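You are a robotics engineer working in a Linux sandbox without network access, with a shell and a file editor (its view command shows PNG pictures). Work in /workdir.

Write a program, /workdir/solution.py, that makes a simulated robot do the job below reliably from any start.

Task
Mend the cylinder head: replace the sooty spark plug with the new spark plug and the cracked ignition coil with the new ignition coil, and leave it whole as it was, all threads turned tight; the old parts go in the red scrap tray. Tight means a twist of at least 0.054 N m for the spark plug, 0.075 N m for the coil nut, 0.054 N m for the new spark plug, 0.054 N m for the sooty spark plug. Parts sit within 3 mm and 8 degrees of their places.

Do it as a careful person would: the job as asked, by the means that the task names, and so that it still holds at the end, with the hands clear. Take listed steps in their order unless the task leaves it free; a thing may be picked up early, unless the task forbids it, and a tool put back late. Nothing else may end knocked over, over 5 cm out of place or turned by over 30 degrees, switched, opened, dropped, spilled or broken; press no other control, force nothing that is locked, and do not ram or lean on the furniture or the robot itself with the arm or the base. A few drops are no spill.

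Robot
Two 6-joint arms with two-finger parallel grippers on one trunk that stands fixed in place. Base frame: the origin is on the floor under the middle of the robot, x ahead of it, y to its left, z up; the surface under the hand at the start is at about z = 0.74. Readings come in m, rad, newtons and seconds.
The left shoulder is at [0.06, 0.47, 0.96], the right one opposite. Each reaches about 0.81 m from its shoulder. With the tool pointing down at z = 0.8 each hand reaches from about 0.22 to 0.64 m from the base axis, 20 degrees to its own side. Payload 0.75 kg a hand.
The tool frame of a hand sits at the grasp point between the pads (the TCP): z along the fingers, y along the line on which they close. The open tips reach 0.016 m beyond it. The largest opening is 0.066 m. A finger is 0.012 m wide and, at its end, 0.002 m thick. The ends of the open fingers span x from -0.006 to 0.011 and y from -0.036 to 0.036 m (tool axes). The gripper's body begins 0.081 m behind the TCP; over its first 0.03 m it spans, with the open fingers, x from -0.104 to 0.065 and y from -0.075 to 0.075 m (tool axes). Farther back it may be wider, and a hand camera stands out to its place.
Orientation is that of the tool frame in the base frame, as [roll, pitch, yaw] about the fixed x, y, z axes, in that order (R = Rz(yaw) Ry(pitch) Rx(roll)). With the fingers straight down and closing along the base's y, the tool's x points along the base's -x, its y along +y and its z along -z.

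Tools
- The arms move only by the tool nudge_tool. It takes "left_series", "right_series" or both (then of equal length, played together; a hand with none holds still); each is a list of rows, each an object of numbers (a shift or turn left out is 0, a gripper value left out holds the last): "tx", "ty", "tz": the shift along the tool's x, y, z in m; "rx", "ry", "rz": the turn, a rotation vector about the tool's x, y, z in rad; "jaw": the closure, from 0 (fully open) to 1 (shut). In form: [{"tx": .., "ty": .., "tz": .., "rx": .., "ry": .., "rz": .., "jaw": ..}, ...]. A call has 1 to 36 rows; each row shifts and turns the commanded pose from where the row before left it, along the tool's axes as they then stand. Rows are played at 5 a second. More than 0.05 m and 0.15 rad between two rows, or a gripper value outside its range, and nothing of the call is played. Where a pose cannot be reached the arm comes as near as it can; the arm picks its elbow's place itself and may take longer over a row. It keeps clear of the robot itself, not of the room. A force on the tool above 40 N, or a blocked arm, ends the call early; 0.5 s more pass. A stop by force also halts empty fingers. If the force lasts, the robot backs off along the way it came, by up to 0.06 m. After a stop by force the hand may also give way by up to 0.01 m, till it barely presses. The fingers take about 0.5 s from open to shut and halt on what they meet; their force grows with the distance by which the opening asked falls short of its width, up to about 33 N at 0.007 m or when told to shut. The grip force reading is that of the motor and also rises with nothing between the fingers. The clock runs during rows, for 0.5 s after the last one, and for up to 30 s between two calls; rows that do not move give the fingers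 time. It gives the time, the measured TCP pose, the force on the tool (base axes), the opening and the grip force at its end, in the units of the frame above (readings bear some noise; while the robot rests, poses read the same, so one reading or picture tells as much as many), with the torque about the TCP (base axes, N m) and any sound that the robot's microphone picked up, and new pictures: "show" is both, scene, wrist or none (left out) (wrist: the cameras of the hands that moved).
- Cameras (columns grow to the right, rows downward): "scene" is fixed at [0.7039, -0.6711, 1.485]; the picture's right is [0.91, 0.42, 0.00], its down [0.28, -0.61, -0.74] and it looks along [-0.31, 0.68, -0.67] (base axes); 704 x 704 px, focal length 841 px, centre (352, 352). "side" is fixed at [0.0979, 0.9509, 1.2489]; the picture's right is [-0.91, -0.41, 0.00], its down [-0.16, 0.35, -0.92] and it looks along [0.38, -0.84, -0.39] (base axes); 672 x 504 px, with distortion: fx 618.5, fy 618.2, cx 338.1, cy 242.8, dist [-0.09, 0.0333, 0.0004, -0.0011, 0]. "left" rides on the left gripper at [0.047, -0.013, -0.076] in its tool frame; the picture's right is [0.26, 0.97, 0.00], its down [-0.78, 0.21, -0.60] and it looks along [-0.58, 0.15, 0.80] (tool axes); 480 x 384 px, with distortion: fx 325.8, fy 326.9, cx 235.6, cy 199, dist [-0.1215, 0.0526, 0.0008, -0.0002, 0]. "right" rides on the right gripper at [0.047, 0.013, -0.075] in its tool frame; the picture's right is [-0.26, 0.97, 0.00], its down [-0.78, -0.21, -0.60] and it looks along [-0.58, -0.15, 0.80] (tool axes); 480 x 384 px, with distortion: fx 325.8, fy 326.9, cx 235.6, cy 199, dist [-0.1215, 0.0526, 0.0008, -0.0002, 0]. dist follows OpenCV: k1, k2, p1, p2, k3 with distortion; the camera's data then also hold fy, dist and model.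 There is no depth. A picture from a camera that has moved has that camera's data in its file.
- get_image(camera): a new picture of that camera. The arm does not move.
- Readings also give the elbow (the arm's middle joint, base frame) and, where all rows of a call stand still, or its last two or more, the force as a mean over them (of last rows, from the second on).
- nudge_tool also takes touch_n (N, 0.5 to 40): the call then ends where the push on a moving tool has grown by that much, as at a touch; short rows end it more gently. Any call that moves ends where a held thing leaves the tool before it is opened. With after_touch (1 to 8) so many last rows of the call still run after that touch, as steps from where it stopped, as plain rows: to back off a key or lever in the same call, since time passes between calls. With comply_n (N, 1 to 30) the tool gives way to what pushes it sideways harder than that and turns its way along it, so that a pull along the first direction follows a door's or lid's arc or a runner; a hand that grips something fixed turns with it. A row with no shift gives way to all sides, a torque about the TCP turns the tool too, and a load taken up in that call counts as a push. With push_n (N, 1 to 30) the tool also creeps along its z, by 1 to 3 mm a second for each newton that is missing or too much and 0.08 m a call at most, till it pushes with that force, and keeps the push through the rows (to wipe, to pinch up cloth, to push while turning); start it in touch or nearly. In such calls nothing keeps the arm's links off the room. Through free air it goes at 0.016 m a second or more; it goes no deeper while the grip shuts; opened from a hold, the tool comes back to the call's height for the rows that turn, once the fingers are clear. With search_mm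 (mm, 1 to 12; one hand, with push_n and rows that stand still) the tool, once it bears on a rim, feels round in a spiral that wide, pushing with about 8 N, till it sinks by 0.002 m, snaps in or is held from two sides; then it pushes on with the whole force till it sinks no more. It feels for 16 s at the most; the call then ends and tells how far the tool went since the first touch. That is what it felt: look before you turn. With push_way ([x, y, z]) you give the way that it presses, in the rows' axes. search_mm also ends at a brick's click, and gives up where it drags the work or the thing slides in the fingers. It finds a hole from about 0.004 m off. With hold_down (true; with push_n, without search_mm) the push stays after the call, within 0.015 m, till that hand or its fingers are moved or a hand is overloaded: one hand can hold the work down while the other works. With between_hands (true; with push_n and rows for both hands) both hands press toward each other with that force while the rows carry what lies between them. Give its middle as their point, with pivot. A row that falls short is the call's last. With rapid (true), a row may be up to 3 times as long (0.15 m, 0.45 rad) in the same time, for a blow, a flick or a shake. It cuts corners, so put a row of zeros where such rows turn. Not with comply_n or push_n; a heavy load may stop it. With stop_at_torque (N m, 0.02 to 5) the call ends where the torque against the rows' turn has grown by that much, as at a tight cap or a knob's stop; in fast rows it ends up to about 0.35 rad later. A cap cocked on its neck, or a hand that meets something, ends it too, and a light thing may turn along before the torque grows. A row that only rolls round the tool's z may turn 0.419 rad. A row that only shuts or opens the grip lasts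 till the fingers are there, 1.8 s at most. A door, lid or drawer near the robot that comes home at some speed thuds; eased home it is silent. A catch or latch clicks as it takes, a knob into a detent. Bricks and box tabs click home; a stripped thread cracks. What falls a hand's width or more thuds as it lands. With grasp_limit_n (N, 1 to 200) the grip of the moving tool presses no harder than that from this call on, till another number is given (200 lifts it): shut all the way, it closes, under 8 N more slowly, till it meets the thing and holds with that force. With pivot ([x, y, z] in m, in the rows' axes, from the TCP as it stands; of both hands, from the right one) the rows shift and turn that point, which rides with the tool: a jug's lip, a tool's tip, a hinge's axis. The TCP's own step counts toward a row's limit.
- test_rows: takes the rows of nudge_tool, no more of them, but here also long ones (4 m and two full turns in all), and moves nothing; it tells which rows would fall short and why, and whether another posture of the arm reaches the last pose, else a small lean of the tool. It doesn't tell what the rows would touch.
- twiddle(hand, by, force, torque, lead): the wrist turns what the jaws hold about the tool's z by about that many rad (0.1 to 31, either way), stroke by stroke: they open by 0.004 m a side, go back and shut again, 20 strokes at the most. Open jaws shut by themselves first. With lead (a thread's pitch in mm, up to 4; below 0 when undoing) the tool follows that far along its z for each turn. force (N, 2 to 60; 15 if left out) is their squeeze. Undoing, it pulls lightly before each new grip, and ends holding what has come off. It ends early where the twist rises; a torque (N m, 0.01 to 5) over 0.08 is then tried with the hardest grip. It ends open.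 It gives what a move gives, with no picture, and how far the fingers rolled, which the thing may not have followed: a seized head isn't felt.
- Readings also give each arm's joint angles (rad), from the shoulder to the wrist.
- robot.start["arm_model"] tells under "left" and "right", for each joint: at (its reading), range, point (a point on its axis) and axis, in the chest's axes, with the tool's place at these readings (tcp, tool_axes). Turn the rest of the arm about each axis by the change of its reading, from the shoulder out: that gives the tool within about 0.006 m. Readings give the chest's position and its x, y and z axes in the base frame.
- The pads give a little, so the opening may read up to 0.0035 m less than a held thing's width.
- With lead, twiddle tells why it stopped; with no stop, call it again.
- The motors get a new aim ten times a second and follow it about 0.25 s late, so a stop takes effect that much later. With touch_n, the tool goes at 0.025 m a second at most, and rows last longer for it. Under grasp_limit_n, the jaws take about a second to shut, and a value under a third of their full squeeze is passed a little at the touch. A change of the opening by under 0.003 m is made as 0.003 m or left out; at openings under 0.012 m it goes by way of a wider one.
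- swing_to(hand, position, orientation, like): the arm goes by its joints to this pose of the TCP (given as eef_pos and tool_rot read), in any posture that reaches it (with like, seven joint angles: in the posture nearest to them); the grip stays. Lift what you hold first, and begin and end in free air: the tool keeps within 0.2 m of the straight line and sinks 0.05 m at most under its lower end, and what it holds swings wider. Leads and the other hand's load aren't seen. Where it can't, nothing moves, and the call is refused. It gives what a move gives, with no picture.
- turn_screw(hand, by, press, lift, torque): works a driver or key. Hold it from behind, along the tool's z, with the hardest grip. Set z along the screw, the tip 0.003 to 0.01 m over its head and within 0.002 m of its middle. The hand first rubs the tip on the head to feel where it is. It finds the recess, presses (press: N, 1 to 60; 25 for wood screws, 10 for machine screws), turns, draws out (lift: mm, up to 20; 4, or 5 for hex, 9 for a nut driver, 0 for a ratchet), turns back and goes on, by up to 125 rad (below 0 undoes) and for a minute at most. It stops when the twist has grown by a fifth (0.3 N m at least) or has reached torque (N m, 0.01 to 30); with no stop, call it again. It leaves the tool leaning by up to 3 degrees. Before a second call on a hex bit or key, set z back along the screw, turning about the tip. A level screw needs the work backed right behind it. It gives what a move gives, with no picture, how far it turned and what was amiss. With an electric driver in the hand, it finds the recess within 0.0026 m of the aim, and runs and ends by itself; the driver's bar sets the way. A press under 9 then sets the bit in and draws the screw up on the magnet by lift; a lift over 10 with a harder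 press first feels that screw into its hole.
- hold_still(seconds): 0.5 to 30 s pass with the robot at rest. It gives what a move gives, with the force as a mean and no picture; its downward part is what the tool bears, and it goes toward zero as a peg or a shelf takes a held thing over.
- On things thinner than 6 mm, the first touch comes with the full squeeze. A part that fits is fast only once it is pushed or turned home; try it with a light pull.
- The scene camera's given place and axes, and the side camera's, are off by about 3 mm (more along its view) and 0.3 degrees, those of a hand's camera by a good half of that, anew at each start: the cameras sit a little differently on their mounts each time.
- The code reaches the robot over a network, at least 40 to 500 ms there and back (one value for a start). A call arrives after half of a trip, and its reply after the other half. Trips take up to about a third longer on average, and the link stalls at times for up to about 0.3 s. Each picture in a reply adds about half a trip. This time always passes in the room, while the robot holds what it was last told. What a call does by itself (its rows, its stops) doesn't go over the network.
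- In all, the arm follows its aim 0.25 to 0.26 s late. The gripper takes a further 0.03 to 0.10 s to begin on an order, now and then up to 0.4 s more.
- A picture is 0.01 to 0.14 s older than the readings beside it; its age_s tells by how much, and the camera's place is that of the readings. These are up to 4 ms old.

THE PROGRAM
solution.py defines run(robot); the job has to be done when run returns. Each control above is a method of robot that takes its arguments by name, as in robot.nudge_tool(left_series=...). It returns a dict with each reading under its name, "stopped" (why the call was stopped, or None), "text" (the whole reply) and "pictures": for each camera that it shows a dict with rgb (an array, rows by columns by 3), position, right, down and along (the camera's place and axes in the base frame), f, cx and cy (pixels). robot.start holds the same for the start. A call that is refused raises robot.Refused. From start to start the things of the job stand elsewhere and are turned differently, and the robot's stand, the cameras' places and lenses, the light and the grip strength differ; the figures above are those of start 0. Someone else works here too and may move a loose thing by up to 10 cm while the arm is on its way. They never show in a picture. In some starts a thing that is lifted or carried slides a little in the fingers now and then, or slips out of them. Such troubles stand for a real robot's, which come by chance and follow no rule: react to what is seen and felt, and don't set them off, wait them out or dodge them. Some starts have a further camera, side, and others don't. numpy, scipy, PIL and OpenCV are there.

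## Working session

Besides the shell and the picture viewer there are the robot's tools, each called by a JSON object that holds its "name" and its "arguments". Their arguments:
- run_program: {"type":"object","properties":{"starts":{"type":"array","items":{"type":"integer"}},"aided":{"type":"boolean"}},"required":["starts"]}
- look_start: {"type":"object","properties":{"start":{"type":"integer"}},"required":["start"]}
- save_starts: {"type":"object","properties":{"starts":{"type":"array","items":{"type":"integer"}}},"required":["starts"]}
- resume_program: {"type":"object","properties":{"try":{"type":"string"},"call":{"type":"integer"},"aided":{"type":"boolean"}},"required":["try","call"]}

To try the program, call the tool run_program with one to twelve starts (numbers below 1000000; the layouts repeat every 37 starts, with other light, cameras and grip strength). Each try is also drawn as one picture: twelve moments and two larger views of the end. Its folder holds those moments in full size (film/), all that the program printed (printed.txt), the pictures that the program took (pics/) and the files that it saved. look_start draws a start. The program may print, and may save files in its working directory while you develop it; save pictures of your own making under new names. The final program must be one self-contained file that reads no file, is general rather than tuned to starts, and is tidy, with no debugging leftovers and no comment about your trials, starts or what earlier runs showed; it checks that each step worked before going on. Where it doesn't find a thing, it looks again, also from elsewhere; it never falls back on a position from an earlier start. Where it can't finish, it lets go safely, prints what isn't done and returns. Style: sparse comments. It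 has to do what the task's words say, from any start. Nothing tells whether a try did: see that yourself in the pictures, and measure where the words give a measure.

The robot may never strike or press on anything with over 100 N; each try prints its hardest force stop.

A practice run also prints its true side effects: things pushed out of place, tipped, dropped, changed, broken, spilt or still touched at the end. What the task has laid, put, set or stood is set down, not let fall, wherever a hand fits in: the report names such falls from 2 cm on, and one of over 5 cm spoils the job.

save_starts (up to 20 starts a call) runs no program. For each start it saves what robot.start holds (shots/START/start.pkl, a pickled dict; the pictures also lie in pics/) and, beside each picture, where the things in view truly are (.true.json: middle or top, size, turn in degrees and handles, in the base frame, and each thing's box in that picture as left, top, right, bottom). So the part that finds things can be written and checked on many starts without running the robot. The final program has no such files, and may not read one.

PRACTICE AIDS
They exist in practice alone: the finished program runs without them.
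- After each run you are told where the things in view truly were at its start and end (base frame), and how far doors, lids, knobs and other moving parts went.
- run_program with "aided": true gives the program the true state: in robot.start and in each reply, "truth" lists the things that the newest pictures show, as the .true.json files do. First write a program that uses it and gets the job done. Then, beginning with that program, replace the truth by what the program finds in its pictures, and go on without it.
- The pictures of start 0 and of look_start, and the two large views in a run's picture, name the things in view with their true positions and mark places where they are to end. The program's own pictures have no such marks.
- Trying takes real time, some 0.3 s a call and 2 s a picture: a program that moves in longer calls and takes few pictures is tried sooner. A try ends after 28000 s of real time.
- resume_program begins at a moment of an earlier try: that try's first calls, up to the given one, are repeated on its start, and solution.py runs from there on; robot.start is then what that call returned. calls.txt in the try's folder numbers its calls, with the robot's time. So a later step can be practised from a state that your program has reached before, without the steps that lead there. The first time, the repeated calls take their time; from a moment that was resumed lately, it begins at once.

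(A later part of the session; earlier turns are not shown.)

View /workdir/dev/m.png

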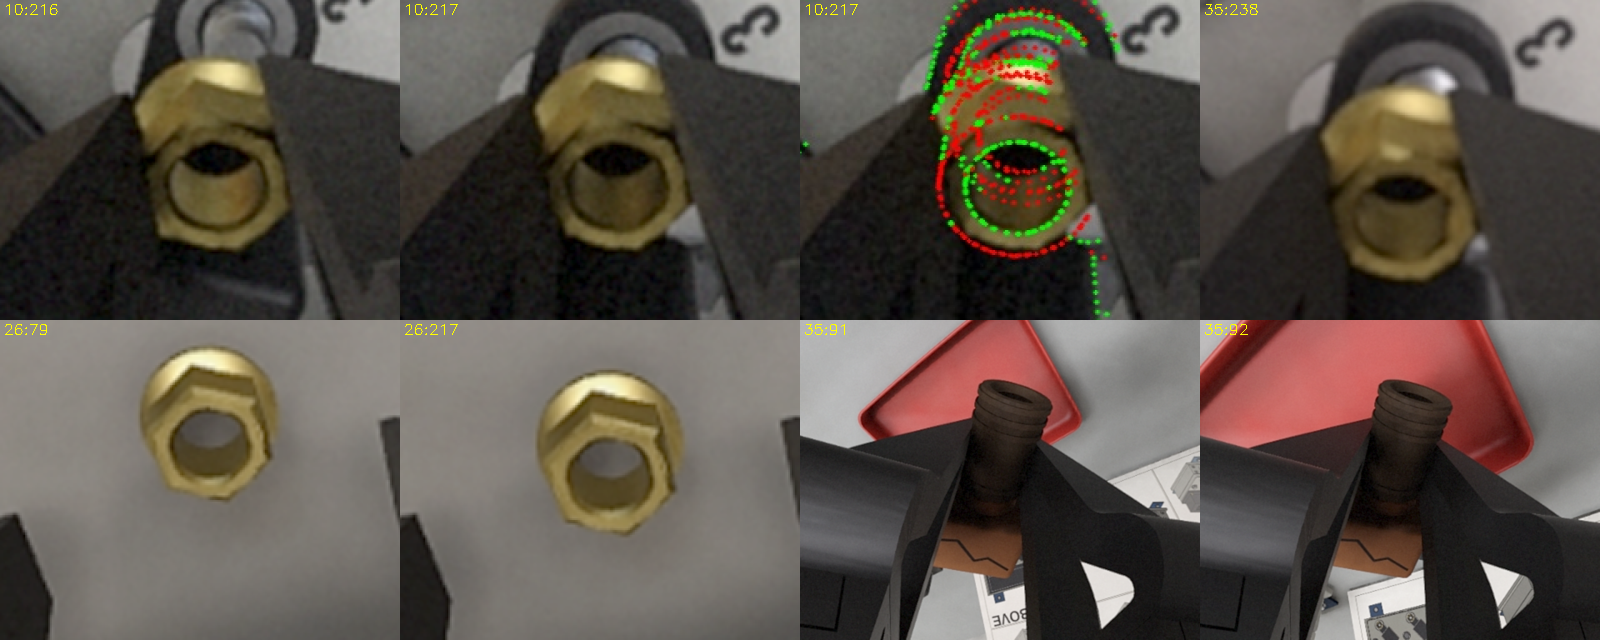

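```bash
cd /workdir; wc -l src/*.py dev/*.py; ls
```

```text
   276 src/a_vision.py
   108 src/b_models.py
   384 src/c_arm.py
   418 src/d_task.py
    39 dev/cal.py
    18 dev/cal2.py
    47 dev/dry.py
    24 dev/errm.py
    52 dev/ex.py
    23 dev/fitb.py
    16 dev/fitf.py
    35 dev/fith.py
    20 dev/fric.py
    33 dev/fric2.py
    17 dev/fric3.py
    29 dev/fric4.py
    92 dev/harness.py
    22 dev/id.py
    18 dev/lay.py
     5 dev/lib.py
    15 dev/m.py
   151 dev/model.py
    11 dev/mont.py
    17 dev/ortho.py
    17 dev/pl.py
    14 dev/pl2.py
    51 dev/sfm.py
    10 dev/st.py
    15 dev/util.py
    12 dev/v1.py
    10 dev/v2.py
    27 dev/v3.py
    13 dev/v4.py
    26 dev/x.py
    72 dev/x012.py
    15 dev/zoom.py
  2152 total
__pycache__
dev
pics
runs
shots
solution.py
src
start0
```

```bash
cd /workdir; cat src/a_vision.py src/b_models.py
```

```text
import collections
import itertools

import cv2
import numpy as np
from scipy.linalg import block_diag
from scipy.spatial import ConvexHull
from scipy.spatial.transform import Rotation

MM = 1e-3
DEG = np.pi / 180
X, Y, Z = np.eye(3)
BENCH = (150, 152, 155)


def frame(at=(0, 0, 0), turn=(0, 0, 0)):
    T = np.eye(4)
    T[:3, :3] = Rotation.from_rotvec(turn).as_matrix() if np.ndim(turn) == 1 else turn
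    T[:3, 3] = at
    return T


def inv(T):
    return frame(-T[:3, :3].T @ T[:3, 3], T[:3, :3].T)


def apply(T, points):
    return np.asarray(points) @ T[:3, :3].T + T[:3, 3]


def rotvec(T):
    return Rotation.from_matrix(T[:3, :3]).as_rotvec()


def twist(T):
    return np.r_[T[:3, 3], rotvec(T)]


def length(v):
    return np.linalg.norm(v, axis=-1)


def unit(v):
    return v / (length(v)[..., None] + 1e-12)


class Shape:
    """A rigid thing made of convex solids, each given as (points in mm, colour, weight of its edges)."""

    def __init__(self, solids):
        self.points = np.vstack([s[0] for s in solids]) * MM
        self.colour = np.array([s[1] for s in solids], float)
        self.weight = np.array([s[2] for s in solids], float)
        self.planes, centres, radii, ends, faces, owner = [], [], [], [], [], []
        first = 0
        for index, solid in enumerate(solids):
            points = np.asarray(solid[0]) * MM
            hull = ConvexHull(points)
            eq = hull.equations
            self.planes.append(np.unique(eq.round(6), axis=0))
            centres.append((points.min(0) + points.max(0)) / 2)
            radii.append(length(points - centres[-1]).max())
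            for k in range(3):
                other = hull.neighbors[:, k]
                keep = (other > np.arange(len(eq))) & ((eq[:, :3] * eq[other, :3]).sum(1) < 0.99999)
                ends.append(np.delete(hull.simplices, k, 1)[keep] + first)
                faces.append(np.stack([eq[keep], eq[other[keep]]], 1))
                owner.append(np.full(keep.sum(), index))
            first += len(points)
        self.centres, self.radii = np.array(centres), np.array(radii)
        self.ends, self.faces, self.owner = np.vstack(ends), np.vstack(faces), np.concatenate(owner)

    def cast(self, eye, rays):
        """Distance, solid and face normal where each ray first meets the shape."""
        depth = np.full(len(rays), np.inf)
        solid = np.full(len(rays), -1)
        normal = np.zeros((len(rays), 3))
        offset = self.centres - eye
        near = (offset ** 2).sum(1) - (rays @ offset.T) ** 2 < self.radii ** 2
        for index in np.flatnonzero(near.any(0)):
            rows = np.flatnonzero(near[:, index])
            planes = self.planes[index]
            slope = rays[rows] @ planes[:, :3].T
            t = -(planes[:, :3] @ eye + planes[:, 3]) / np.where(np.abs(slope) < 1e-12, 1e-12, slope)
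            entries = np.where(slope <= -1e-12, t, -np.inf)
            enter, leave = entries.max(1), np.where(slope > -1e-12, t, np.inf).min(1)
            hit = (enter < leave) & (enter > 0) & (enter < depth[rows])
            depth[rows[hit]], solid[rows[hit]] = enter[hit], index
            normal[rows[hit]] = planes[entries[hit].argmax(1), :3]
        return depth, solid, normal


class View:
    """A picture with its lens. Poses given to it are in the camera's frame."""

    def __init__(self, picture):
        self.rgb = picture["rgb"]
        self.smooth = cv2.GaussianBlur(self.rgb.astype(np.float32), (0, 0), 0.7)
        self.focal = np.array([picture["f"], picture.get("fy", picture["f"])], float)
        self.centre = np.array([picture["cx"], picture["cy"]], float)
        self.dist = np.array(picture.get("dist", np.zeros(5)), float)
        self.size = np.array(self.rgb.shape[1::-1])
        axes = np.array([picture["right"], picture["down"], picture["along"]]).T
        self.pose = frame(picture["position"], Rotation.from_matrix(axes).as_matrix())
        self.up = self.pose[2, :3]
        self.gradient = None

    def distort(self, xy):
        k1, k2, p1, p2, k3 = self.dist
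        x, y = xy[..., 0], xy[..., 1]
        r = x * x + y * y
        gain = 1 + r * (k1 + r * (k2 + r * k3))
        return np.stack([x * gain + 2 * p1 * x * y + p2 * (r + 2 * x * x),
                         y * gain + p1 * (r + 2 * y * y) + 2 * p2 * x * y], -1)

    def pixel(self, points):
        xy = np.clip(points[..., :2] / np.maximum(points[..., 2:], 1e-3), -3, 3)
        return self.distort(xy) * self.focal + self.centre

    def ray(self, pixels):
        goal = (np.asarray(pixels) - self.centre) / self.focal
        xy = goal
        for _ in range(6):
            xy = xy + goal - self.distort(xy)
        return unit(np.concatenate([xy, np.ones_like(xy[..., :1])], -1))

    def inside(self, pixels, margin=0):
        return ((pixels >= margin) & (pixels <= self.size - 1 - margin)).all(-1)

    def sample(self, pixels):
        grid = pixels.astype(np.float32)
        return cv2.remap(self.smooth, grid[..., 0], grid[..., 1], cv2.INTER_LINEAR, borderMode=cv2.BORDER_REPLICATE)

    def render(self, things, pixels):
        """Distance, thing, solid and rough colour that the models give at these pixels."""
        rays = self.ray(pixels)
        depth = np.full(len(rays), np.inf)
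        thing, solid = np.full((2, len(rays)), -1)
        colour = np.tile(np.array(BENCH, float), (len(rays), 1))
        for index, (shape, pose) in enumerate(things):
            d, s, normal = shape.cast(inv(pose)[:3, 3], rays @ pose[:3, :3])
            hit = d < depth
            depth[hit], thing[hit], solid[hit] = d[hit], index, s[hit]
            light = 0.65 + 0.35 * np.clip(normal[hit] @ pose[:3, :3].T @ self.up, -0.3, 1)
            colour[hit] = shape.colour[s[hit]] * light[:, None]
        return depth, thing, solid, colour


class Outline:
    """Points on the edges of a shape that should show in a view, with the change of colour across each."""

    def __init__(self, view, shape, pose, others=(), spacing=3.0):
        self.view, self.shape = view, shape
        eye = inv(pose)[:3, 3]
        front = shape.faces[..., :3] @ eye + shape.faces[..., 3] > 0
        sharp = (shape.faces[:, 0, :3] * shape.faces[:, 1, :3]).sum(1) < 0.4
        edge = np.flatnonzero(((front[:, 0] != front[:, 1]) | (front.all(1) & sharp)) & (shape.weight[shape.owner] > 0))
        a, b = shape.points[shape.ends[edge]].transpose(1, 0, 2)
        span = np.r_[0, np.cumsum(length(unit(a - eye) - unit(b - eye)) * view.focal[0] + 1e-9)]
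        marks = np.arange(spacing / 2, span[-1], spacing)
        k = np.searchsorted(span, marks) - 1
        self.edge, self.share = edge[k], (marks - span[k]) / (span[k + 1] - span[k])
        self.tangent = unit(b - a)[k]
        self.point = a[k] + self.share[:, None] * (b - a)[k]
        self.keep((apply(pose, self.point)[:, 2] > 0.02) & view.inside(self.project(pose)[0], 3))
        pixel, normal = self.project(pose)
        things = [(shape, pose), *others]
        sides = [view.render(things, pixel + side * normal) for side in (-1.5, 1.5)]
        owner = shape.owner[self.edge]
        distance = length(self.point - eye)
        own = [(s[1] == 0) & (s[2] == owner) for s in sides]
        clear = [o | (s[0] > distance - 0.004) for o, s in zip(own, sides)]
        self.change = (sides[1][3] - sides[0][3]) / (sides[1][3] + sides[0][3] + 40).mean(1)[:, None]
        seen = (own[0] | own[1]) & clear[0] & clear[1] & (length(self.change) > 0.1)
        for side in (-5, 5):
            seen &= view.render(others, pixel + side * normal)[0] > distance - 0.01
        self.change = self.change[seen]
        self.keep(seen)
        self.weight = shape.weight[shape.owner[self.edge]]

    def keep(self, mask):
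        self.edge, self.share, self.point, self.tangent = (
            v[mask] for v in (self.edge, self.share, self.point, self.tangent))

    def project(self, pose):
        pixel = self.view.pixel(apply(pose, self.point))
        along = unit(self.view.pixel(apply(pose, self.point + 1e-4 * self.tangent)) - pixel)
        return pixel, along[:, ::-1] * [1, -1]

    def response(self, pixel, normal, offsets):
        """How well the picture shows the expected edge at each offset along the normal, from -1 to 1."""
        at = pixel[:, None] + offsets[None, :, None] * normal[:, None]
        along = 0.8 * normal[:, None, ::-1] * [1, -1]
        low, high = (self.view.sample(at + s * normal[:, None] + along) + self.view.sample(at + s * normal[:, None] - along)
                     for s in (-0.75, 0.75))
        step = ((high - low) * unit(self.change)[:, None]).sum(2)
        level = (high + low).mean((1, 2)) + 80
        return step / level[:, None] / np.sqrt(length(self.change))[:, None]

    def match(self, pose, reach):
        """Offsets to the nearest clear edge, how clear it is, and the offsets' derivatives by a twist of the pose."""
        pixel, normal = self.project(pose)
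        offsets = np.arange(-reach - 0.5, reach + 0.75, 0.5)
        r = self.response(pixel, normal, offsets)
        peak = (r[:, 1:-1] >= r[:, :-2]) & (r[:, 1:-1] > r[:, 2:])
        liking = np.where(peak, np.tanh(r[:, 1:-1] / 0.2) / (1 + (offsets[1:-1] / (0.7 * reach)) ** 2), 0)
        rows, k = np.arange(len(r)), liking.argmax(1) + 1
        before, top, after = r[rows, k - 1], r[rows, k], r[rows, k + 1]
        offset = offsets[k] + 0.25 * np.clip((before - after) / np.minimum(before - 2 * top + after, -1e-9), -1, 1)
        strength = np.clip((top - 0.02) / 0.08, 0, 1) * (liking.max(1) > 0)
        moves = np.concatenate([np.broadcast_to(np.eye(3), (len(r), 3, 3)), np.cross(np.eye(3), self.point[:, None])], 1)
        shifted = self.view.pixel(apply(pose, self.point[:, None] + 1e-6 * moves))
        slope = ((shifted - pixel[:, None]) * normal[:, None]).sum(2) / 1e-6
        return offset, strength, slope

    def best_shift(self, pose, reach):
        """The pose, swung about the camera to where the outline meets the picture's edges best, and its score."""
        view = self.view
        if view.gradient is None:
            soft = cv2.GaussianBlur(view.smooth, (0, 0), 1.0)
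            both = np.stack([cv2.Sobel(soft, cv2.CV_32F, *d) for d in ((1, 0), (0, 1))], -1)
            view.gradient = both.reshape(*soft.shape[:2], 6) / (0.6 * soft.mean(2) + 24)[..., None]
        gradient = np.pad(view.gradient, ((reach, reach), (reach, reach), (0, 0)))
        pixel, normal = self.project(pose)
        wanted = (unit(self.change)[:, :, None] * normal[:, None]).reshape(-1, 6).astype(np.float32)
        span = 2 * reach + 1
        score = sum(weight * np.tanh(gradient[y:y + span:2, x:x + span:2] @ want)
                    for (x, y), want, weight in zip(pixel.round().astype(int), wanted, self.weight))
        shift = np.array(np.unravel_index(score.argmax(), score.shape)[::-1]) * 2 - reach
        a, b = view.ray(np.array([pixel.mean(0), pixel.mean(0) + shift]))
        return frame(turn=np.cross(a, b)) @ pose, score.max() / self.weight.sum()


class Fit:
    """The pose of a shape in a view, from a prior pose and the covariance of a twist about it."""

    def __init__(self, view, shape, prior, cov, others=(), search=0, reach=5, start=None):
        pose = prior if start is None else start
        self.pose, self.cov, self.quality, self.count = pose, cov, 0.0, 0
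        info = np.linalg.inv(cov)
        outline = Outline(view, shape, pose, others)
        if search and len(outline.point) >= 12:
            pose = outline.best_shift(pose, search)[0]
        for turn, width in enumerate(np.geomspace(reach, 1.5, 9).round(1).clip(1.5).tolist() + [1.5] * 3):
            if turn in (3, 7) or (search and turn == 0):
                outline = Outline(view, shape, pose, others)
            if len(outline.point) < 12:
                return
            offset, strength, slope = outline.match(pose, round(2 * width) / 2)
            weight = strength * outline.weight / (1 + (offset / (0.35 * width)) ** 2) / (0.5 * width) ** 2
            hessian = slope.T @ (slope * weight[:, None]) + info
            step = np.linalg.solve(hessian, slope.T @ (weight * offset) - info @ twist(inv(prior) @ pose))
            pose = pose @ frame(step[:3], step[3:])
        self.pose, self.cov, self.count, self.outline = pose, np.linalg.inv(hessian), len(offset), outline
        self.quality = np.average((strength > 0.3) & (np.abs(offset) < 0.9), weights=outline.weight)


def spread(shift, turn):
    """Covariance of a twist from its deviations in mm and degrees."""
    return np.diag(np.r_[np.broadcast_to(shift, 3) * MM, np.broadcast_to(turn, 3) * DEG] ** 2)


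def hues(view):
    """Hue in degrees, saturation and brightness against the bench, with the colour cast taken out."""
    rgb = view.smooth.reshape(-1, 3)
    grey = rgb[(np.ptp(rgb, axis=1) < 0.3 * rgb.max(1)) & (rgb.mean(1) > np.percentile(rgb.mean(1), 50))]
    white = np.median(grey, axis=0) if len(grey) else np.full(3, 128.0)
    hsv = cv2.cvtColor(view.smooth / white.astype(np.float32), cv2.COLOR_RGB2HSV)
    return (hsv[..., 0] + 180) % 360 - 180, hsv[..., 1], hsv[..., 2]


def blobs(mask, least):
    """Pixel lists of a mask's patches, the largest first."""
    count, labels, stats, _ = cv2.connectedComponentsWithStats(mask.astype(np.uint8))
    order = 1 + np.argsort(-stats[1:, cv2.CC_STAT_AREA])
    return [np.argwhere(labels == k)[:, ::-1].astype(float) for k in order if stats[k, cv2.CC_STAT_AREA] >= least]


def ring(x, y, z, radius, sides=20, phase=0):
    angle = phase * DEG + np.arange(sides) * 2 * np.pi / sides
    return np.c_[x + radius * np.cos(angle), y + radius * np.sin(angle), np.full(sides, z)]


def lathe(x, y, profile, sides=20, phase=0):
    return np.vstack([ring(x, y, z, radius, sides, phase) for z, radius in profile])


def rod(x, y, z0, z1, radius, sides=20, phase=0):
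    return lathe(x, y, [(z0, radius), (z1, radius)], sides, phase)


def box(x0, x1, y0, y1, z0, z1):
    return np.array(list(itertools.product((x0, x1), (y0, y1), (z0, z1))), float)


def slab(x0, x1, y0, y1, z0, z1, radius, fillet=0):
    """A box with round upright corners and a fillet round its top."""
    levels = [(z0, 0), (z1 - fillet, 0)]
    if fillet:
        levels += [(z1 - 0.5 * fillet, 0.134 * fillet), (z1 - 0.134 * fillet, 0.5 * fillet), (z1, 0.98 * fillet)]
    corners = [(x1 - radius, y1 - radius), (x0 + radius, y1 - radius), (x0 + radius, y0 + radius), (x1 - radius, y0 + radius)]
    return np.vstack([ring(x, y, z, radius - inset, 12, 90 * k)[:4] for z, inset in levels for k, (x, y) in enumerate(corners)])


def placed(solids, pose):
    return [(apply(pose, points * MM) / MM, colour, weight) for points, colour, weight in solids]


# The work frame has its origin on the bench under the faulty plug, x towards the valve cover and y along the head.
ALLOY, BRASS, BLACK, BROWN = (175, 175, 172), (190, 165, 80), (45, 45, 48), (160, 90, 55)
EAR_ANGLE = np.arctan2(-22, -31)
EAR = np.array([38, 0, -23]) * MM
PLUG_SEAT = frame((0, 0, 58 * MM))
COIL_SEAT = frame((0, 0, 164 * MM), EAR_ANGLE * Z)
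NUT_SEAT = COIL_SEAT @ frame(EAR)
STUD_TOP = 148 * MM
PLUG_IN_BLOCK = frame((0, 36.3 * MM, 5 * MM))
COIL_IN_BLOCK = frame((0, -28 * MM, 72 * MM), EAR_ANGLE * Z)
BLOCK_HALF, TRAY_HALF = np.array([30, 65]) * MM, np.array([75, 100]) * MM
TRAY_FLOOR, TRAY_RIM = 4 * MM, 30 * MM


def coil_solids(new=True, bare=False):
    """Origin in the middle of the top, the ear along x."""
    colour = BLACK if new else BROWN
    solids = [(slab(-17.7, 17.7, -15.1, 15.1, -27.3, 0, 3, 3), colour, 1),
              (np.vstack([rod(38, 0, -27, -23, 10), box(16, 17, -10, 10, -27, -23)]), colour, 1),
              (slab(-31.2, -16, -9.6, 9.6, -18, -7.6, 1.5), (85, 88, 97), 1),
              (lathe(0, 0, [(-66.3, 11.2), (-27, 10)]), (30, 28, 28) if new else (55, 40, 30), 1)]
    return solids + [(rod(38, 0, -24, -22.8, 7.1), (170, 170, 175), 1)] * bare


def nut_solids():
    """Origin in the middle of the flange's underside."""
    return [(rod(0, 0, 0, 1.2, 8.3), BRASS, 1), (rod(0, 0, 1, 9.8, 6.8), BRASS, 0.3), (rod(0, 0, 5, 9.85, 4.5), (70, 58, 25), 1)]


def plug_solids(new=True):
    """Origin at the tip."""
    steel, china, ribs = ((125, 125, 125), (225, 225, 220), (85, 85, 85)) if new else ((95, 60, 30), (110, 100, 80), (70, 62, 52))
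    pieces = [(2, 12, 5, steel, 0.3), (12, 30.5, 7.4, steel, 0.3), (30, 33.3, 6.1, steel, 0),
              (33.2, 34.2, 5.35, china, 2), (34, 49, 5.3, china, 0.3), (48.5, 49.5, 5.35, china, 1),
              (49, 63.5, 4.9, ribs, 0.2), (63, 71.3, 3.1, ribs, 0), (71, 71.8, 2.25, (150, 150, 150), 2)]
    return [(rod(0, 0, z0, z1, radius, 16), colour, weight) for z0, z1, radius, colour, weight in pieces]


def head_solids():
    """The head with the two sound cylinders fitted and the faulty one bare."""
    solids = [(slab(-48.6, 95, -52.7, 216.7, 46, 68.2, 7.8), ALLOY, 0.5),
              (slab(-46, 92, -50, 214, 5, 60, 4), ALLOY, 0),
              (box(-51.2, 96.8, -59.5, 223.5, 0, 9.2), ALLOY, 0.3),
              (slab(28.7, 91, -52.1, 216.1, 68, 72.7, 2.2), BLACK, 1),
              (slab(39, 85.4, -43.4, 207.4, 72, 113.5, 7.8, 7.8), BLACK, 0.7),
              (rod(63.6, 180.9, 113, 120.2, 20.1), (235, 150, 20), 0.3)]
    for y in (-23.2, 187.2):
        solids += [(box(x, x + 30, y - 17.9, y + 17.9, 0, 3.5), (55, 85, 140), 1) for x in (-80.1, 94)]
        solids += [(rod(-67.8, y, 3, 8.3, 5.3), (190, 190, 200), 0.2)]
    for y in (-41, 41, 123, 205):
        solids += [(rod(4.5, y, 68, 74.1, 7.6, 6, 28), (105, 107, 120), 0.4), (rod(33.8, y, 72, 77.6, 4.2, 6), (130, 115, 55), 0.7)]
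    for y in (0, 82, 164):
        shift = frame((0, y * MM, 0))
        px, py, _ = apply(shift, NUT_SEAT[:3, 3]) / MM
        solids += [(lathe(px, py, [(68.2, 12), (74.3, 7.7)]), (160, 160, 157), 1),
                   (lathe(px, py, [(68, 7.7), (137, 8)]), ALLOY, 1),
                   (rod(px, py, 137, STUD_TOP / MM, 3, 12), (170, 172, 180), 0),
                   (slab(-13.8, 13.8, -19.2, 19.2, 0, 1, 10.4)[:, ::-1] + (-48.8, y, 33.2), (35, 35, 35), 0.7)]
        if y:
            solids += placed(coil_solids(), shift @ COIL_SEAT) + placed(nut_solids(), shift @ NUT_SEAT)
            solids += [(rod(0, y, 68, 100, 7.4), (150, 150, 155), 0)]
    return solids


def block_solids():
    return [(slab(-30.2, 30.2, -65.4, 65.4, 0, 28, 4.3, 0.8), (200, 155, 95), 1),
            (rod(0, 36.3, 20, 28.1, 9), (70, 45, 20), 0.5), (rod(0, -28, 20, 28.1, 12.6), (70, 45, 20), 0.3)]


def finger_solids(gap):
    """Both fingers in the tool frame."""
    tip = np.array([(8.9, -0.1, 15.6), (-1.4, -0.1, 15.6), (8.4, 2.2, 15.6), (-1.4, 2.2, 15.6)])
    root = np.array([(24.6, 5.5, -40), (-21.4, 5.5, -40), (19.5, 26.4, -40), (-21.4, 26.4, -40)])
    parts = [(np.vstack([tip, root]), 1), (np.vstack([root, 1.25 * root - 0.25 * tip]), 0),
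             (rod(16.6, -53.2, 7.3, 25.1, 12.4)[:, [0, 2, 1]], 0.3), (box(-25, 22, 7.3, 25.1, -85, -54), 0)]
    return [((points + (0, gap / MM / 2, 0)) * (1, side, 1), (25, 25, 25), weight) for side in (-1, 1) for points, weight in parts]
```

```bash
cd /workdir; cat src/c_arm.py
```

```text
class Trouble(Exception):
    """A step that could not be done."""


class Dropped(Trouble):
    """A part that left the fingers."""


def downward(at, yaw=0.0, lean=(0, 0, 0)):
    """Tool pose with the fingers down and the hand camera towards the robot at yaw 0, then leant by a rotation vector."""
    return frame(at, (frame(turn=lean) @ frame(turn=yaw * Z))[:3, :3] @ np.diag([-1.0, 1, -1]))


def between(a, b, share):
    step = frame(turn=share * rotvec(inv(a) @ b))
    return frame(a[:3, 3] + share * (b[:3, 3] - a[:3, 3]), (a @ step)[:3, :3])


def raised(pose, height):
    return frame(height * Z) @ pose


def outside(points, low, high):
    """Distance of points from a box, below zero inside it."""
    beyond = np.maximum(np.array(low) - points, points - np.array(high))
    return length(beyond.clip(0)) + beyond.max(-1).clip(max=0)


def heading(pose):
    return np.arctan2(pose[1, 0], pose[0, 0])


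class Arm:
    """One arm. Its poses are true ones in the work frame, from the readings and what its camera has shown."""

    STRAY = spread(0.4, 0.12)
    OPEN = 0.066
    STIFFNESS = np.array([60, 165, 125, 20, 55, 10])
    SCATTER = np.array([1, 3, 3, 1.5, 2, 1.5]) * 1e-3

    def __init__(self, robot, side):
        self.robot, self.side = robot, side
        start = robot.start
        model = start["arm_model"][side]
        self.joints = [k for k, (low, high) in enumerate(model["range"]) if high > low]
        chest = frame(start["chest position"], np.transpose(start["chest axes"]))
        self.zero, self.limits = (np.array(model[key])[self.joints] for key in ("at", "range"))
        self.pivots = apply(chest, model["point"])[self.joints]
        self.axes = unit(np.array(model["axis"])[self.joints] @ chest[:3, :3].T)
        self.home = chest @ frame(model["tcp"], Rotation.from_matrix(np.transpose(model["tool_axes"])).as_matrix())
        self.held = self.other = None
        self.read(start)
        # Friction leaves each joint in a band about its command: the band's middle, and its width against the usual one.
        self.aim, self.band = self.q, np.tile([0.0, 1.0], (6, 1))
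        self.band_cov = np.array([np.diag([2 * scatter, 0.3]) ** 2 for scatter in self.SCATTER])
        self.base = np.eye(4)
        self.nominal_mount = inv(self.reading) @ View(start["pictures"][side]).pose
        # Errors of the joints' zeros, the base in the work frame, the camera's mount and the pose of the moment.
        self.errors = np.zeros(24)
        self.cov = block_diag(np.diag(np.array([25, 8, 8, 50, 25, 45]) ** 2 * 1e-6),
                              spread((20, 20, 5), (0.3, 0.3, 4)), spread(2, 0.25), self.STRAY)

    def forward(self, q):
        pose, axes, pivots = np.eye(4), [], []
        for turn, axis, pivot in zip(Rotation.from_rotvec(self.axes * (q - self.zero)[:, None]).as_matrix(), self.axes, self.pivots):
            axes.append(pose[:3, :3] @ axis)
            pivots.append(apply(pose, pivot))
            pose = pose @ frame(pivot - turn @ pivot, turn)
        pose = pose @ self.home
        return pose, np.vstack([np.cross(axes, pose[:3, 3] - pivots).T, np.transpose(axes)])

    def inverse(self, goal, q):
        scale = np.array([1, 1, 1, 0.2, 0.2, 0.2])
        for _ in range(60):
            pose, jacobian = self.forward(q)
            miss = scale * np.r_[goal[:3, 3] - pose[:3, 3], rotvec(goal @ inv(pose))]
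            if length(miss) < 2e-6:
                return q
            jacobian = jacobian * scale[:, None]
            step = np.linalg.solve(jacobian.T @ jacobian + 1e-5 * np.eye(6), jacobian.T @ miss)
            q = np.clip(q + step * min(1, 0.3 / np.abs(step).max()), *self.limits.T)
        return None

    def read(self, reply):
        self.reply = reply
        self.reading = frame(reply[self.side + "_eef_pos"], Rotation.from_euler("xyz", reply[self.side + "_tool_rot"]).as_matrix())
        q = np.array(reply[self.side + "_joint angles"])[self.joints]
        exact = self.inverse(self.reading, q)
        self.q = q if exact is None else exact
        self.gap = reply[self.side + "_finger_gap"]
        self.force = np.array(reply.get(self.side + "_mean force", reply[self.side + "_wrist_force"]))

    def pose_at(self, q, errors):
        return frame(errors[6:9], errors[9:12]) @ self.base @ self.forward(q + errors[:6])[0] @ frame(errors[18:21], errors[21:])

    def mount_at(self, errors):
        return frame(errors[12:15], errors[15:18]) @ self.nominal_mount

    @property
    def pose(self):
        return self.pose_at(self.q, self.errors)

    @property
    def camera(self):
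        return self.pose @ self.mount_at(self.errors)

    def solve(self, goal, q=None):
        """Joint readings that put the tool at a pose, or None where it is out of easy reach."""
        e = self.errors
        q = self.inverse(inv(frame(e[6:9], e[9:12]) @ self.base) @ goal @ inv(frame(e[18:21], e[21:])), (self.q if q is None else q) + e[:6])
        if q is None:
            return None
        q = q - e[:6]
        room = np.array([0.05, 0.05, 0.2, 0.05, 0.05, 0.05])
        return q if ((q > self.limits[:, 0] + room) & (q < self.limits[:, 1] - room)).all() else None

    def learn(self, pose_of, view, shape, others=(), least=0.45, **options):
        """Fit a shape whose pose in the camera's frame depends on the errors, and refine them by it."""
        prior = pose_of(self.errors)
        slope = np.array([twist(inv(prior) @ pose_of(self.errors + 1e-6 * e)) for e in np.eye(24)]).T / 1e-6
        cov = slope @ self.cov @ slope.T + spread(0.05, 0.02)
        fit = Fit(view, shape, prior, cov, others, **options)
        if fit.quality >= least:
            gain = self.cov @ slope.T @ np.linalg.inv(cov)
            for _ in range(3):
                self.errors = self.errors + gain @ twist(inv(pose_of(self.errors)) @ fit.pose)
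            self.cov = self.cov - gain @ (cov - fit.cov) @ gain.T
        return fit

    def send(self, rows, aim, **options):
        """Play rows that take the joints' commands to these angles. False if stopped early."""
        before, reply = self.pose, self.robot.nudge_tool(**{self.side + "_series": rows}, **options)
        self.read(reply)
        self.other.read(reply)
        free = not reply["stopped"] and "out of reach" not in reply["text"]
        self.aim = aim if free else self.q
        moved = twist(inv(before) @ self.pose)
        way = length(moved[:3]) + 0.1 * length(moved[3:5]) + 0.02 * abs(moved[5])
        self.band_cov[:, 0, 0] += self.SCATTER ** 2 * (min(0.05 + way / 0.1, 2) + 2 * (not free))
        fade = np.r_[np.ones(18), np.full(6, 0.97 * np.exp(-way / 0.06))]
        self.errors = self.errors * fade
        self.cov = self.cov * np.outer(fade, fade)
        self.cov[18:, 18:] += (1 - fade[-1] ** 2) * self.STRAY
        if self.held and self.gap < 0.002:
            part, self.held = self.held, None
            part.pose, part.place = self.pose @ part.pose, "lost"
            raise Dropped("the %s slipped out of the fingers" % part.name)
        return free

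    def play(self, q):
        """By how much friction usually keeps each joint behind its command. It grows with the load."""
        lever = np.abs(self.forward(q)[1][2]).clip(0.1)
        return np.array([1.5, 32 * lever[1], 28 * lever[2], 2.5, 4.3, 3]) * 1e-3

    def lead(self, q, way):
        return self.band[:, 0] + way * self.band[:, 1] * self.play(q)

    def opening(self, gap):
        return {"jaw": float(np.clip(1 - gap / self.OPEN, 0, 1))}

    @staticmethod
    def roll(angle, pace=0.415):
        marks = np.r_[np.arange(0, abs(angle), pace), abs(angle)]
        return [{"rz": float(step)} for step in np.sign(angle) * np.diff(marks)]

    def spin(self, rows, **options):
        """Rows that only roll the hand and work the jaws. False if stopped early."""
        return self.send(rows, self.aim + sum(row.get("rz", 0) for row in rows) * np.eye(6)[5], **options)

    def jaw(self, gap, **options):
        self.spin([self.opening(gap)], **options)

    def path(self, goals, pace, swing):
        """Joint angles for each row through these poses, on straight lines or by the joints, slowing at both ends."""
        path, pose = [self.q], self.pose
        for goal in goals:
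            change = twist(inv(pose) @ goal)
            count = int(np.ceil(max(length(change[:3]) / pace, length(change[3:5]) / 0.09, abs(change[5]) / 0.1, 1e-6)))
            first, last = path[-1], self.solve(goal, path[-1]) if swing else path[-1]
            for k in range(1, count + 1):
                if last is None:
                    return None
                share = k / count - 0.04 * np.sin(2 * np.pi * k / count)
                path.append(first + share * (last - first) if swing else self.solve(between(pose, goal, share), path[-1]))
                if path[-1] is None:
                    return None
            pose = goal
        return path

    def command(self, aims, gap=None, **options):
        poses = [self.forward(q)[0] for q in [self.aim, *aims]]
        steps = [twist(inv(a) @ b) for a, b in zip(poses, poses[1:])]
        rows = [{key: float(v) for key, v in zip(("tx", "ty", "tz", "rx", "ry", "rz"), step) if abs(v) > 1e-9} for step in steps]
        if gap is not None:
            rows[0].update(self.opening(gap))
        rapid = any(length(step[:3]) > 0.049 or length(step[3:]) > 0.149 for step in steps)
        return self.send(rows, aims[-1], rapid=bool(rapid), **options)

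    def follow(self, path, feel=False, **options):
        """Go through these joint angles, leading each joint by its play. In free air it ends with the commands centred."""
        way, aims = np.zeros(6), []
        for a, b in zip(path, path[1:]):
            way = np.clip(way + (b - a) / 0.001, -1, 1)
            aims.append(b + self.lead(b, way))
        if feel:
            return self.command(aims + [aims[-1]] * 3, **options)
        if not self.command(aims + [aims[-1]] * 2 + [path[-1] + self.lead(path[-1], 0)], **options):
            return False
        for k in np.flatnonzero(np.abs(way) == 1) if length(self.force) < 7 else ():
            slope = np.array([1, way[k] * self.play(self.q)[k]])
            variance = slope @ self.band_cov[k] @ slope + self.SCATTER[k] ** 2
            gain = self.band_cov[k] @ slope / variance
            self.band[k] += gain * np.clip(path[-1][k] - self.q[k], -3 * variance ** 0.5, 3 * variance ** 0.5)
            self.band_cov[k] -= np.outer(gain, gain) * variance
        return True

    def move(self, *goals, pace=0.03, swing=False, show="none", **options):
        """Go through these poses. False if stopped early."""
        path = self.path(goals, pace, swing)
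        if path is None:
            raise Trouble("a pose is out of reach")
        while len(path) > 34:
            if not self.follow(path[:25], **options):
                return False
            path = [self.q] + path[25:]
        return self.follow(path, show=show, **options)

    def miss(self, goal):
        return np.r_[goal[:3, 3] - self.pose[:3, 3], rotvec(goal @ inv(self.pose))]

    def trim(self, goal, across=0.7, along=1.3, ahead=0.0):
        """Bring a point ahead of the TCP within so many mm of its goal, sparing the joints with much play."""
        limits = np.array([across * MM, across * MM, along * MM, 1.4 * DEG, 1.4 * DEG, DEG])
        wanted = goal @ frame(ahead * Z)

        def miss(q):
            pose = self.pose_at(q, self.errors) @ frame(ahead * Z)
            return np.r_[wanted[:3, 3] - pose[:3, 3], rotvec(wanted @ inv(pose))] / limits

        for _ in range(6):
            now = miss(self.q)
            if np.abs(now).max() < 1:
                return
            slope = np.array([now - miss(self.q + 1e-5 * e) for e in np.eye(6)]).T / 1e-5
            for spared in ([1, 2], [1], [2], []):
                joints = np.delete(np.eye(6), spared, 0)
                step = np.linalg.lstsq(slope @ joints.T, now, rcond=None)[0] @ joints
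                if np.abs(now - slope @ step).max() < 0.85:
                    break
            if not self.follow([self.q, self.q + step]) or length(self.force) > 9:
                return

    def lower(self, goal, early=0.0, late=0.012):
        """Feel down for a rest in short steps. Returns how far above the pose the tool bears on it, or None."""
        for height in np.arange(early - 0.004, -late - 0.001, -0.003):
            free = self.move(raised(goal, height), pace=0.004, feel=True)
            above = -self.miss(goal)[2]
            if not free or self.force[2] > 8 or (self.force[2] > 5 and above > height + 0.0015):
                return above
        return None

    def press(self, force):
        """Push straight down with about this force, on what the tool touches."""
        torque = -force * self.forward(self.q)[1][2]
        aim = self.q + self.lead(self.q, np.clip(torque / 0.5, -1, 1)) + torque / self.STIFFNESS
        return self.command([(self.aim + aim) / 2] + [aim] * 4)

    def ease(self):
        self.command([self.q + self.lead(self.q, 0)])

    def twisting(self):
        """The torque with which the hand turns its load clockwise, once by the wrist's lag and once as it is read."""
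        lag = self.aim - self.q - self.lead(self.q, 1)
        return np.array([self.STIFFNESS[5] * lag[5], self.reply[self.side + "_ft_torque"][2]])

    def view(self):
        if self.side not in self.reply.get("pictures", {}):
            self.reply = dict(self.reply, pictures=self.robot.get_image(camera=self.side)["pictures"])
        view = View(self.reply["pictures"][self.side])
        view.up = self.camera[2, :3]
        return view

    def fingers(self):
        return Shape(finger_solids(self.gap)), inv(self.mount_at(self.errors))

    def in_hand(self):
        things = [self.fingers()]
        if self.held:
            things.append((self.held.shape, things[0][1] @ self.held.pose))
        return things

    def on_plane(self, view, pixels, height):
        camera = self.camera
        rays = view.ray(pixels) @ camera[:3, :3].T
        return camera[:3, 3] + rays * ((height - camera[2, 3]) / np.minimum(rays[..., 2], -0.05))[..., None]

    def in_view(self, things):
        return [(shape, inv(self.camera) @ pose) for shape, pose in things]

    def see(self, shape, pose, cov, others=(), **options):
        """Fit a thing near a pose in the work frame."""
        camera = self.camera
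        fit = Fit(self.view(), shape, inv(camera) @ pose, cov, self.in_hand() + self.in_view(others), **options)
        fit.pose = camera @ fit.pose
        return fit

    def see_held(self, others=()):
        """Fit the held part, which may have slid down and swung between the pads. True where it was found."""
        part, (fingers, hand) = self.held, self.fingers()
        grip = inv(part.pose) @ frame(0.012 * Z)
        lever = np.block([[grip[:3, :3], np.cross(grip[:3, 3], grip[:3, :3].T).T], [np.zeros((3, 3)), grip[:3, :3]]])
        cov = lever @ spread((1.5, 0.5, 3), (0.5, 3, 0.5)) @ lever.T
        view, down, others = self.view(), -self.pose[2, :3], [(fingers, hand)] + self.in_view(others)
        best, score = None, 0.45
        for slide in (0, -0.004, 0.004, 0.008, 0.012, 0.016):
            fit = Fit(view, part.shape, hand @ frame(slide * down) @ part.pose, cov, others, reach=8)
            if fit.quality - 0.05 * bool(slide) > score:
                best, score = fit, fit.quality - 0.05 * bool(slide)
            if score > 0.75:
                break
        if best:
            part.pose = inv(hand) @ best.pose
        return best is not None

    def footprint(self, mask, dark, half, height):
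        """The likeliest pose of an oblong of one colour on the bench, and the share of it that shows."""
        cell, view, camera = 0.003, self.view(), self.camera
        xs, ys = (camera[k, 3] + np.arange(-150, 151) * cell for k in (0, 1))
        points = apply(inv(camera), np.stack([*np.meshgrid(xs, ys), np.full((301, 301), height)], -1))
        pixels = np.where(points[..., 2:] > 0.7 * length(points)[..., None], view.pixel(points), -9).astype(np.float32)
        votes = cv2.remap(np.where(mask, 1, np.where(dark, 0, -1)).astype(np.float32), pixels[..., 0], pixels[..., 1], cv2.INTER_LINEAR)
        reach = int(length(half) / cell) + 6
        grid = np.stack(np.meshgrid(*[np.arange(-reach, reach + 1) * cell] * 2), -1)
        best, share = None, -1
        for yaw in np.arange(-90, 90, 5) * DEG:
            beyond = outside(grid @ frame(turn=yaw * Z)[:2, :2], -half, half)
            kernel = np.where(beyond < 0, 1, np.where(beyond < 5 * cell, -1, 0)).astype(np.float32)
            score = cv2.filter2D(votes, -1, kernel, borderType=cv2.BORDER_CONSTANT) / (kernel > 0).sum()
            row, column = np.unravel_index(score.argmax(), score.shape)
            if score.max() > share:
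                best, share = frame((xs[column], ys[row], 0), yaw * Z), score.max()
        return best, share

    def go(self, *goals, **options):
        if not self.move(*goals, **options):
            raise Trouble("the arm was stopped on its way: %s" % self.reply["stopped"])

    def travel(self, goal, **options):
        """Go to a pose over everything on the bench."""
        pose = self.pose
        hang = 0.016 if self.held is None else apply(self.held.pose, self.held.shape.points)[:, 2].max()
        line = np.linspace(pose[:2, 3], goal[:2, 3], 20)
        height = hang + (0.178 if outside(line, (-0.05, -0.05), (0.095, 0.22)).min() < 0.085 else 0.09)
        self.go(*[raised(p, height - p[2, 3]) for p in (pose, goal) if p[2, 3] < height - 0.003], goal, **options)

    def grips(self, width):
        return -0.0035 < self.gap - width < 0.004

    def hold(self, part):
        self.held, part.pose, part.place = part, inv(self.pose) @ part.pose, "hand"

    def take(self, part, width=None):
        """Shut the fingers on a part; True where something of its width is between them."""
        self.jaw(0)
        if self.grips(width or part.width):
            self.hold(part)
        return self.held is part

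    def release(self, place, gap):
        part, self.held = self.held, None
        part.pose, part.place = self.pose @ part.pose, place
        self.ease()
        self.jaw(gap)

    def calibrate(self):
        """Find how the camera sits on the hand from the fingers' outline at several openings."""
        good = 0
        for gap in (self.OPEN, 0.024, 0.045, self.OPEN):
            self.jaw(gap, show="wrist")
            fit = self.learn(lambda e: inv(self.mount_at(e)), self.view(), self.fingers()[0], least=0.7, reach=5 if good else 20)
            good += fit.quality >= 0.7
        return good >= 2
```

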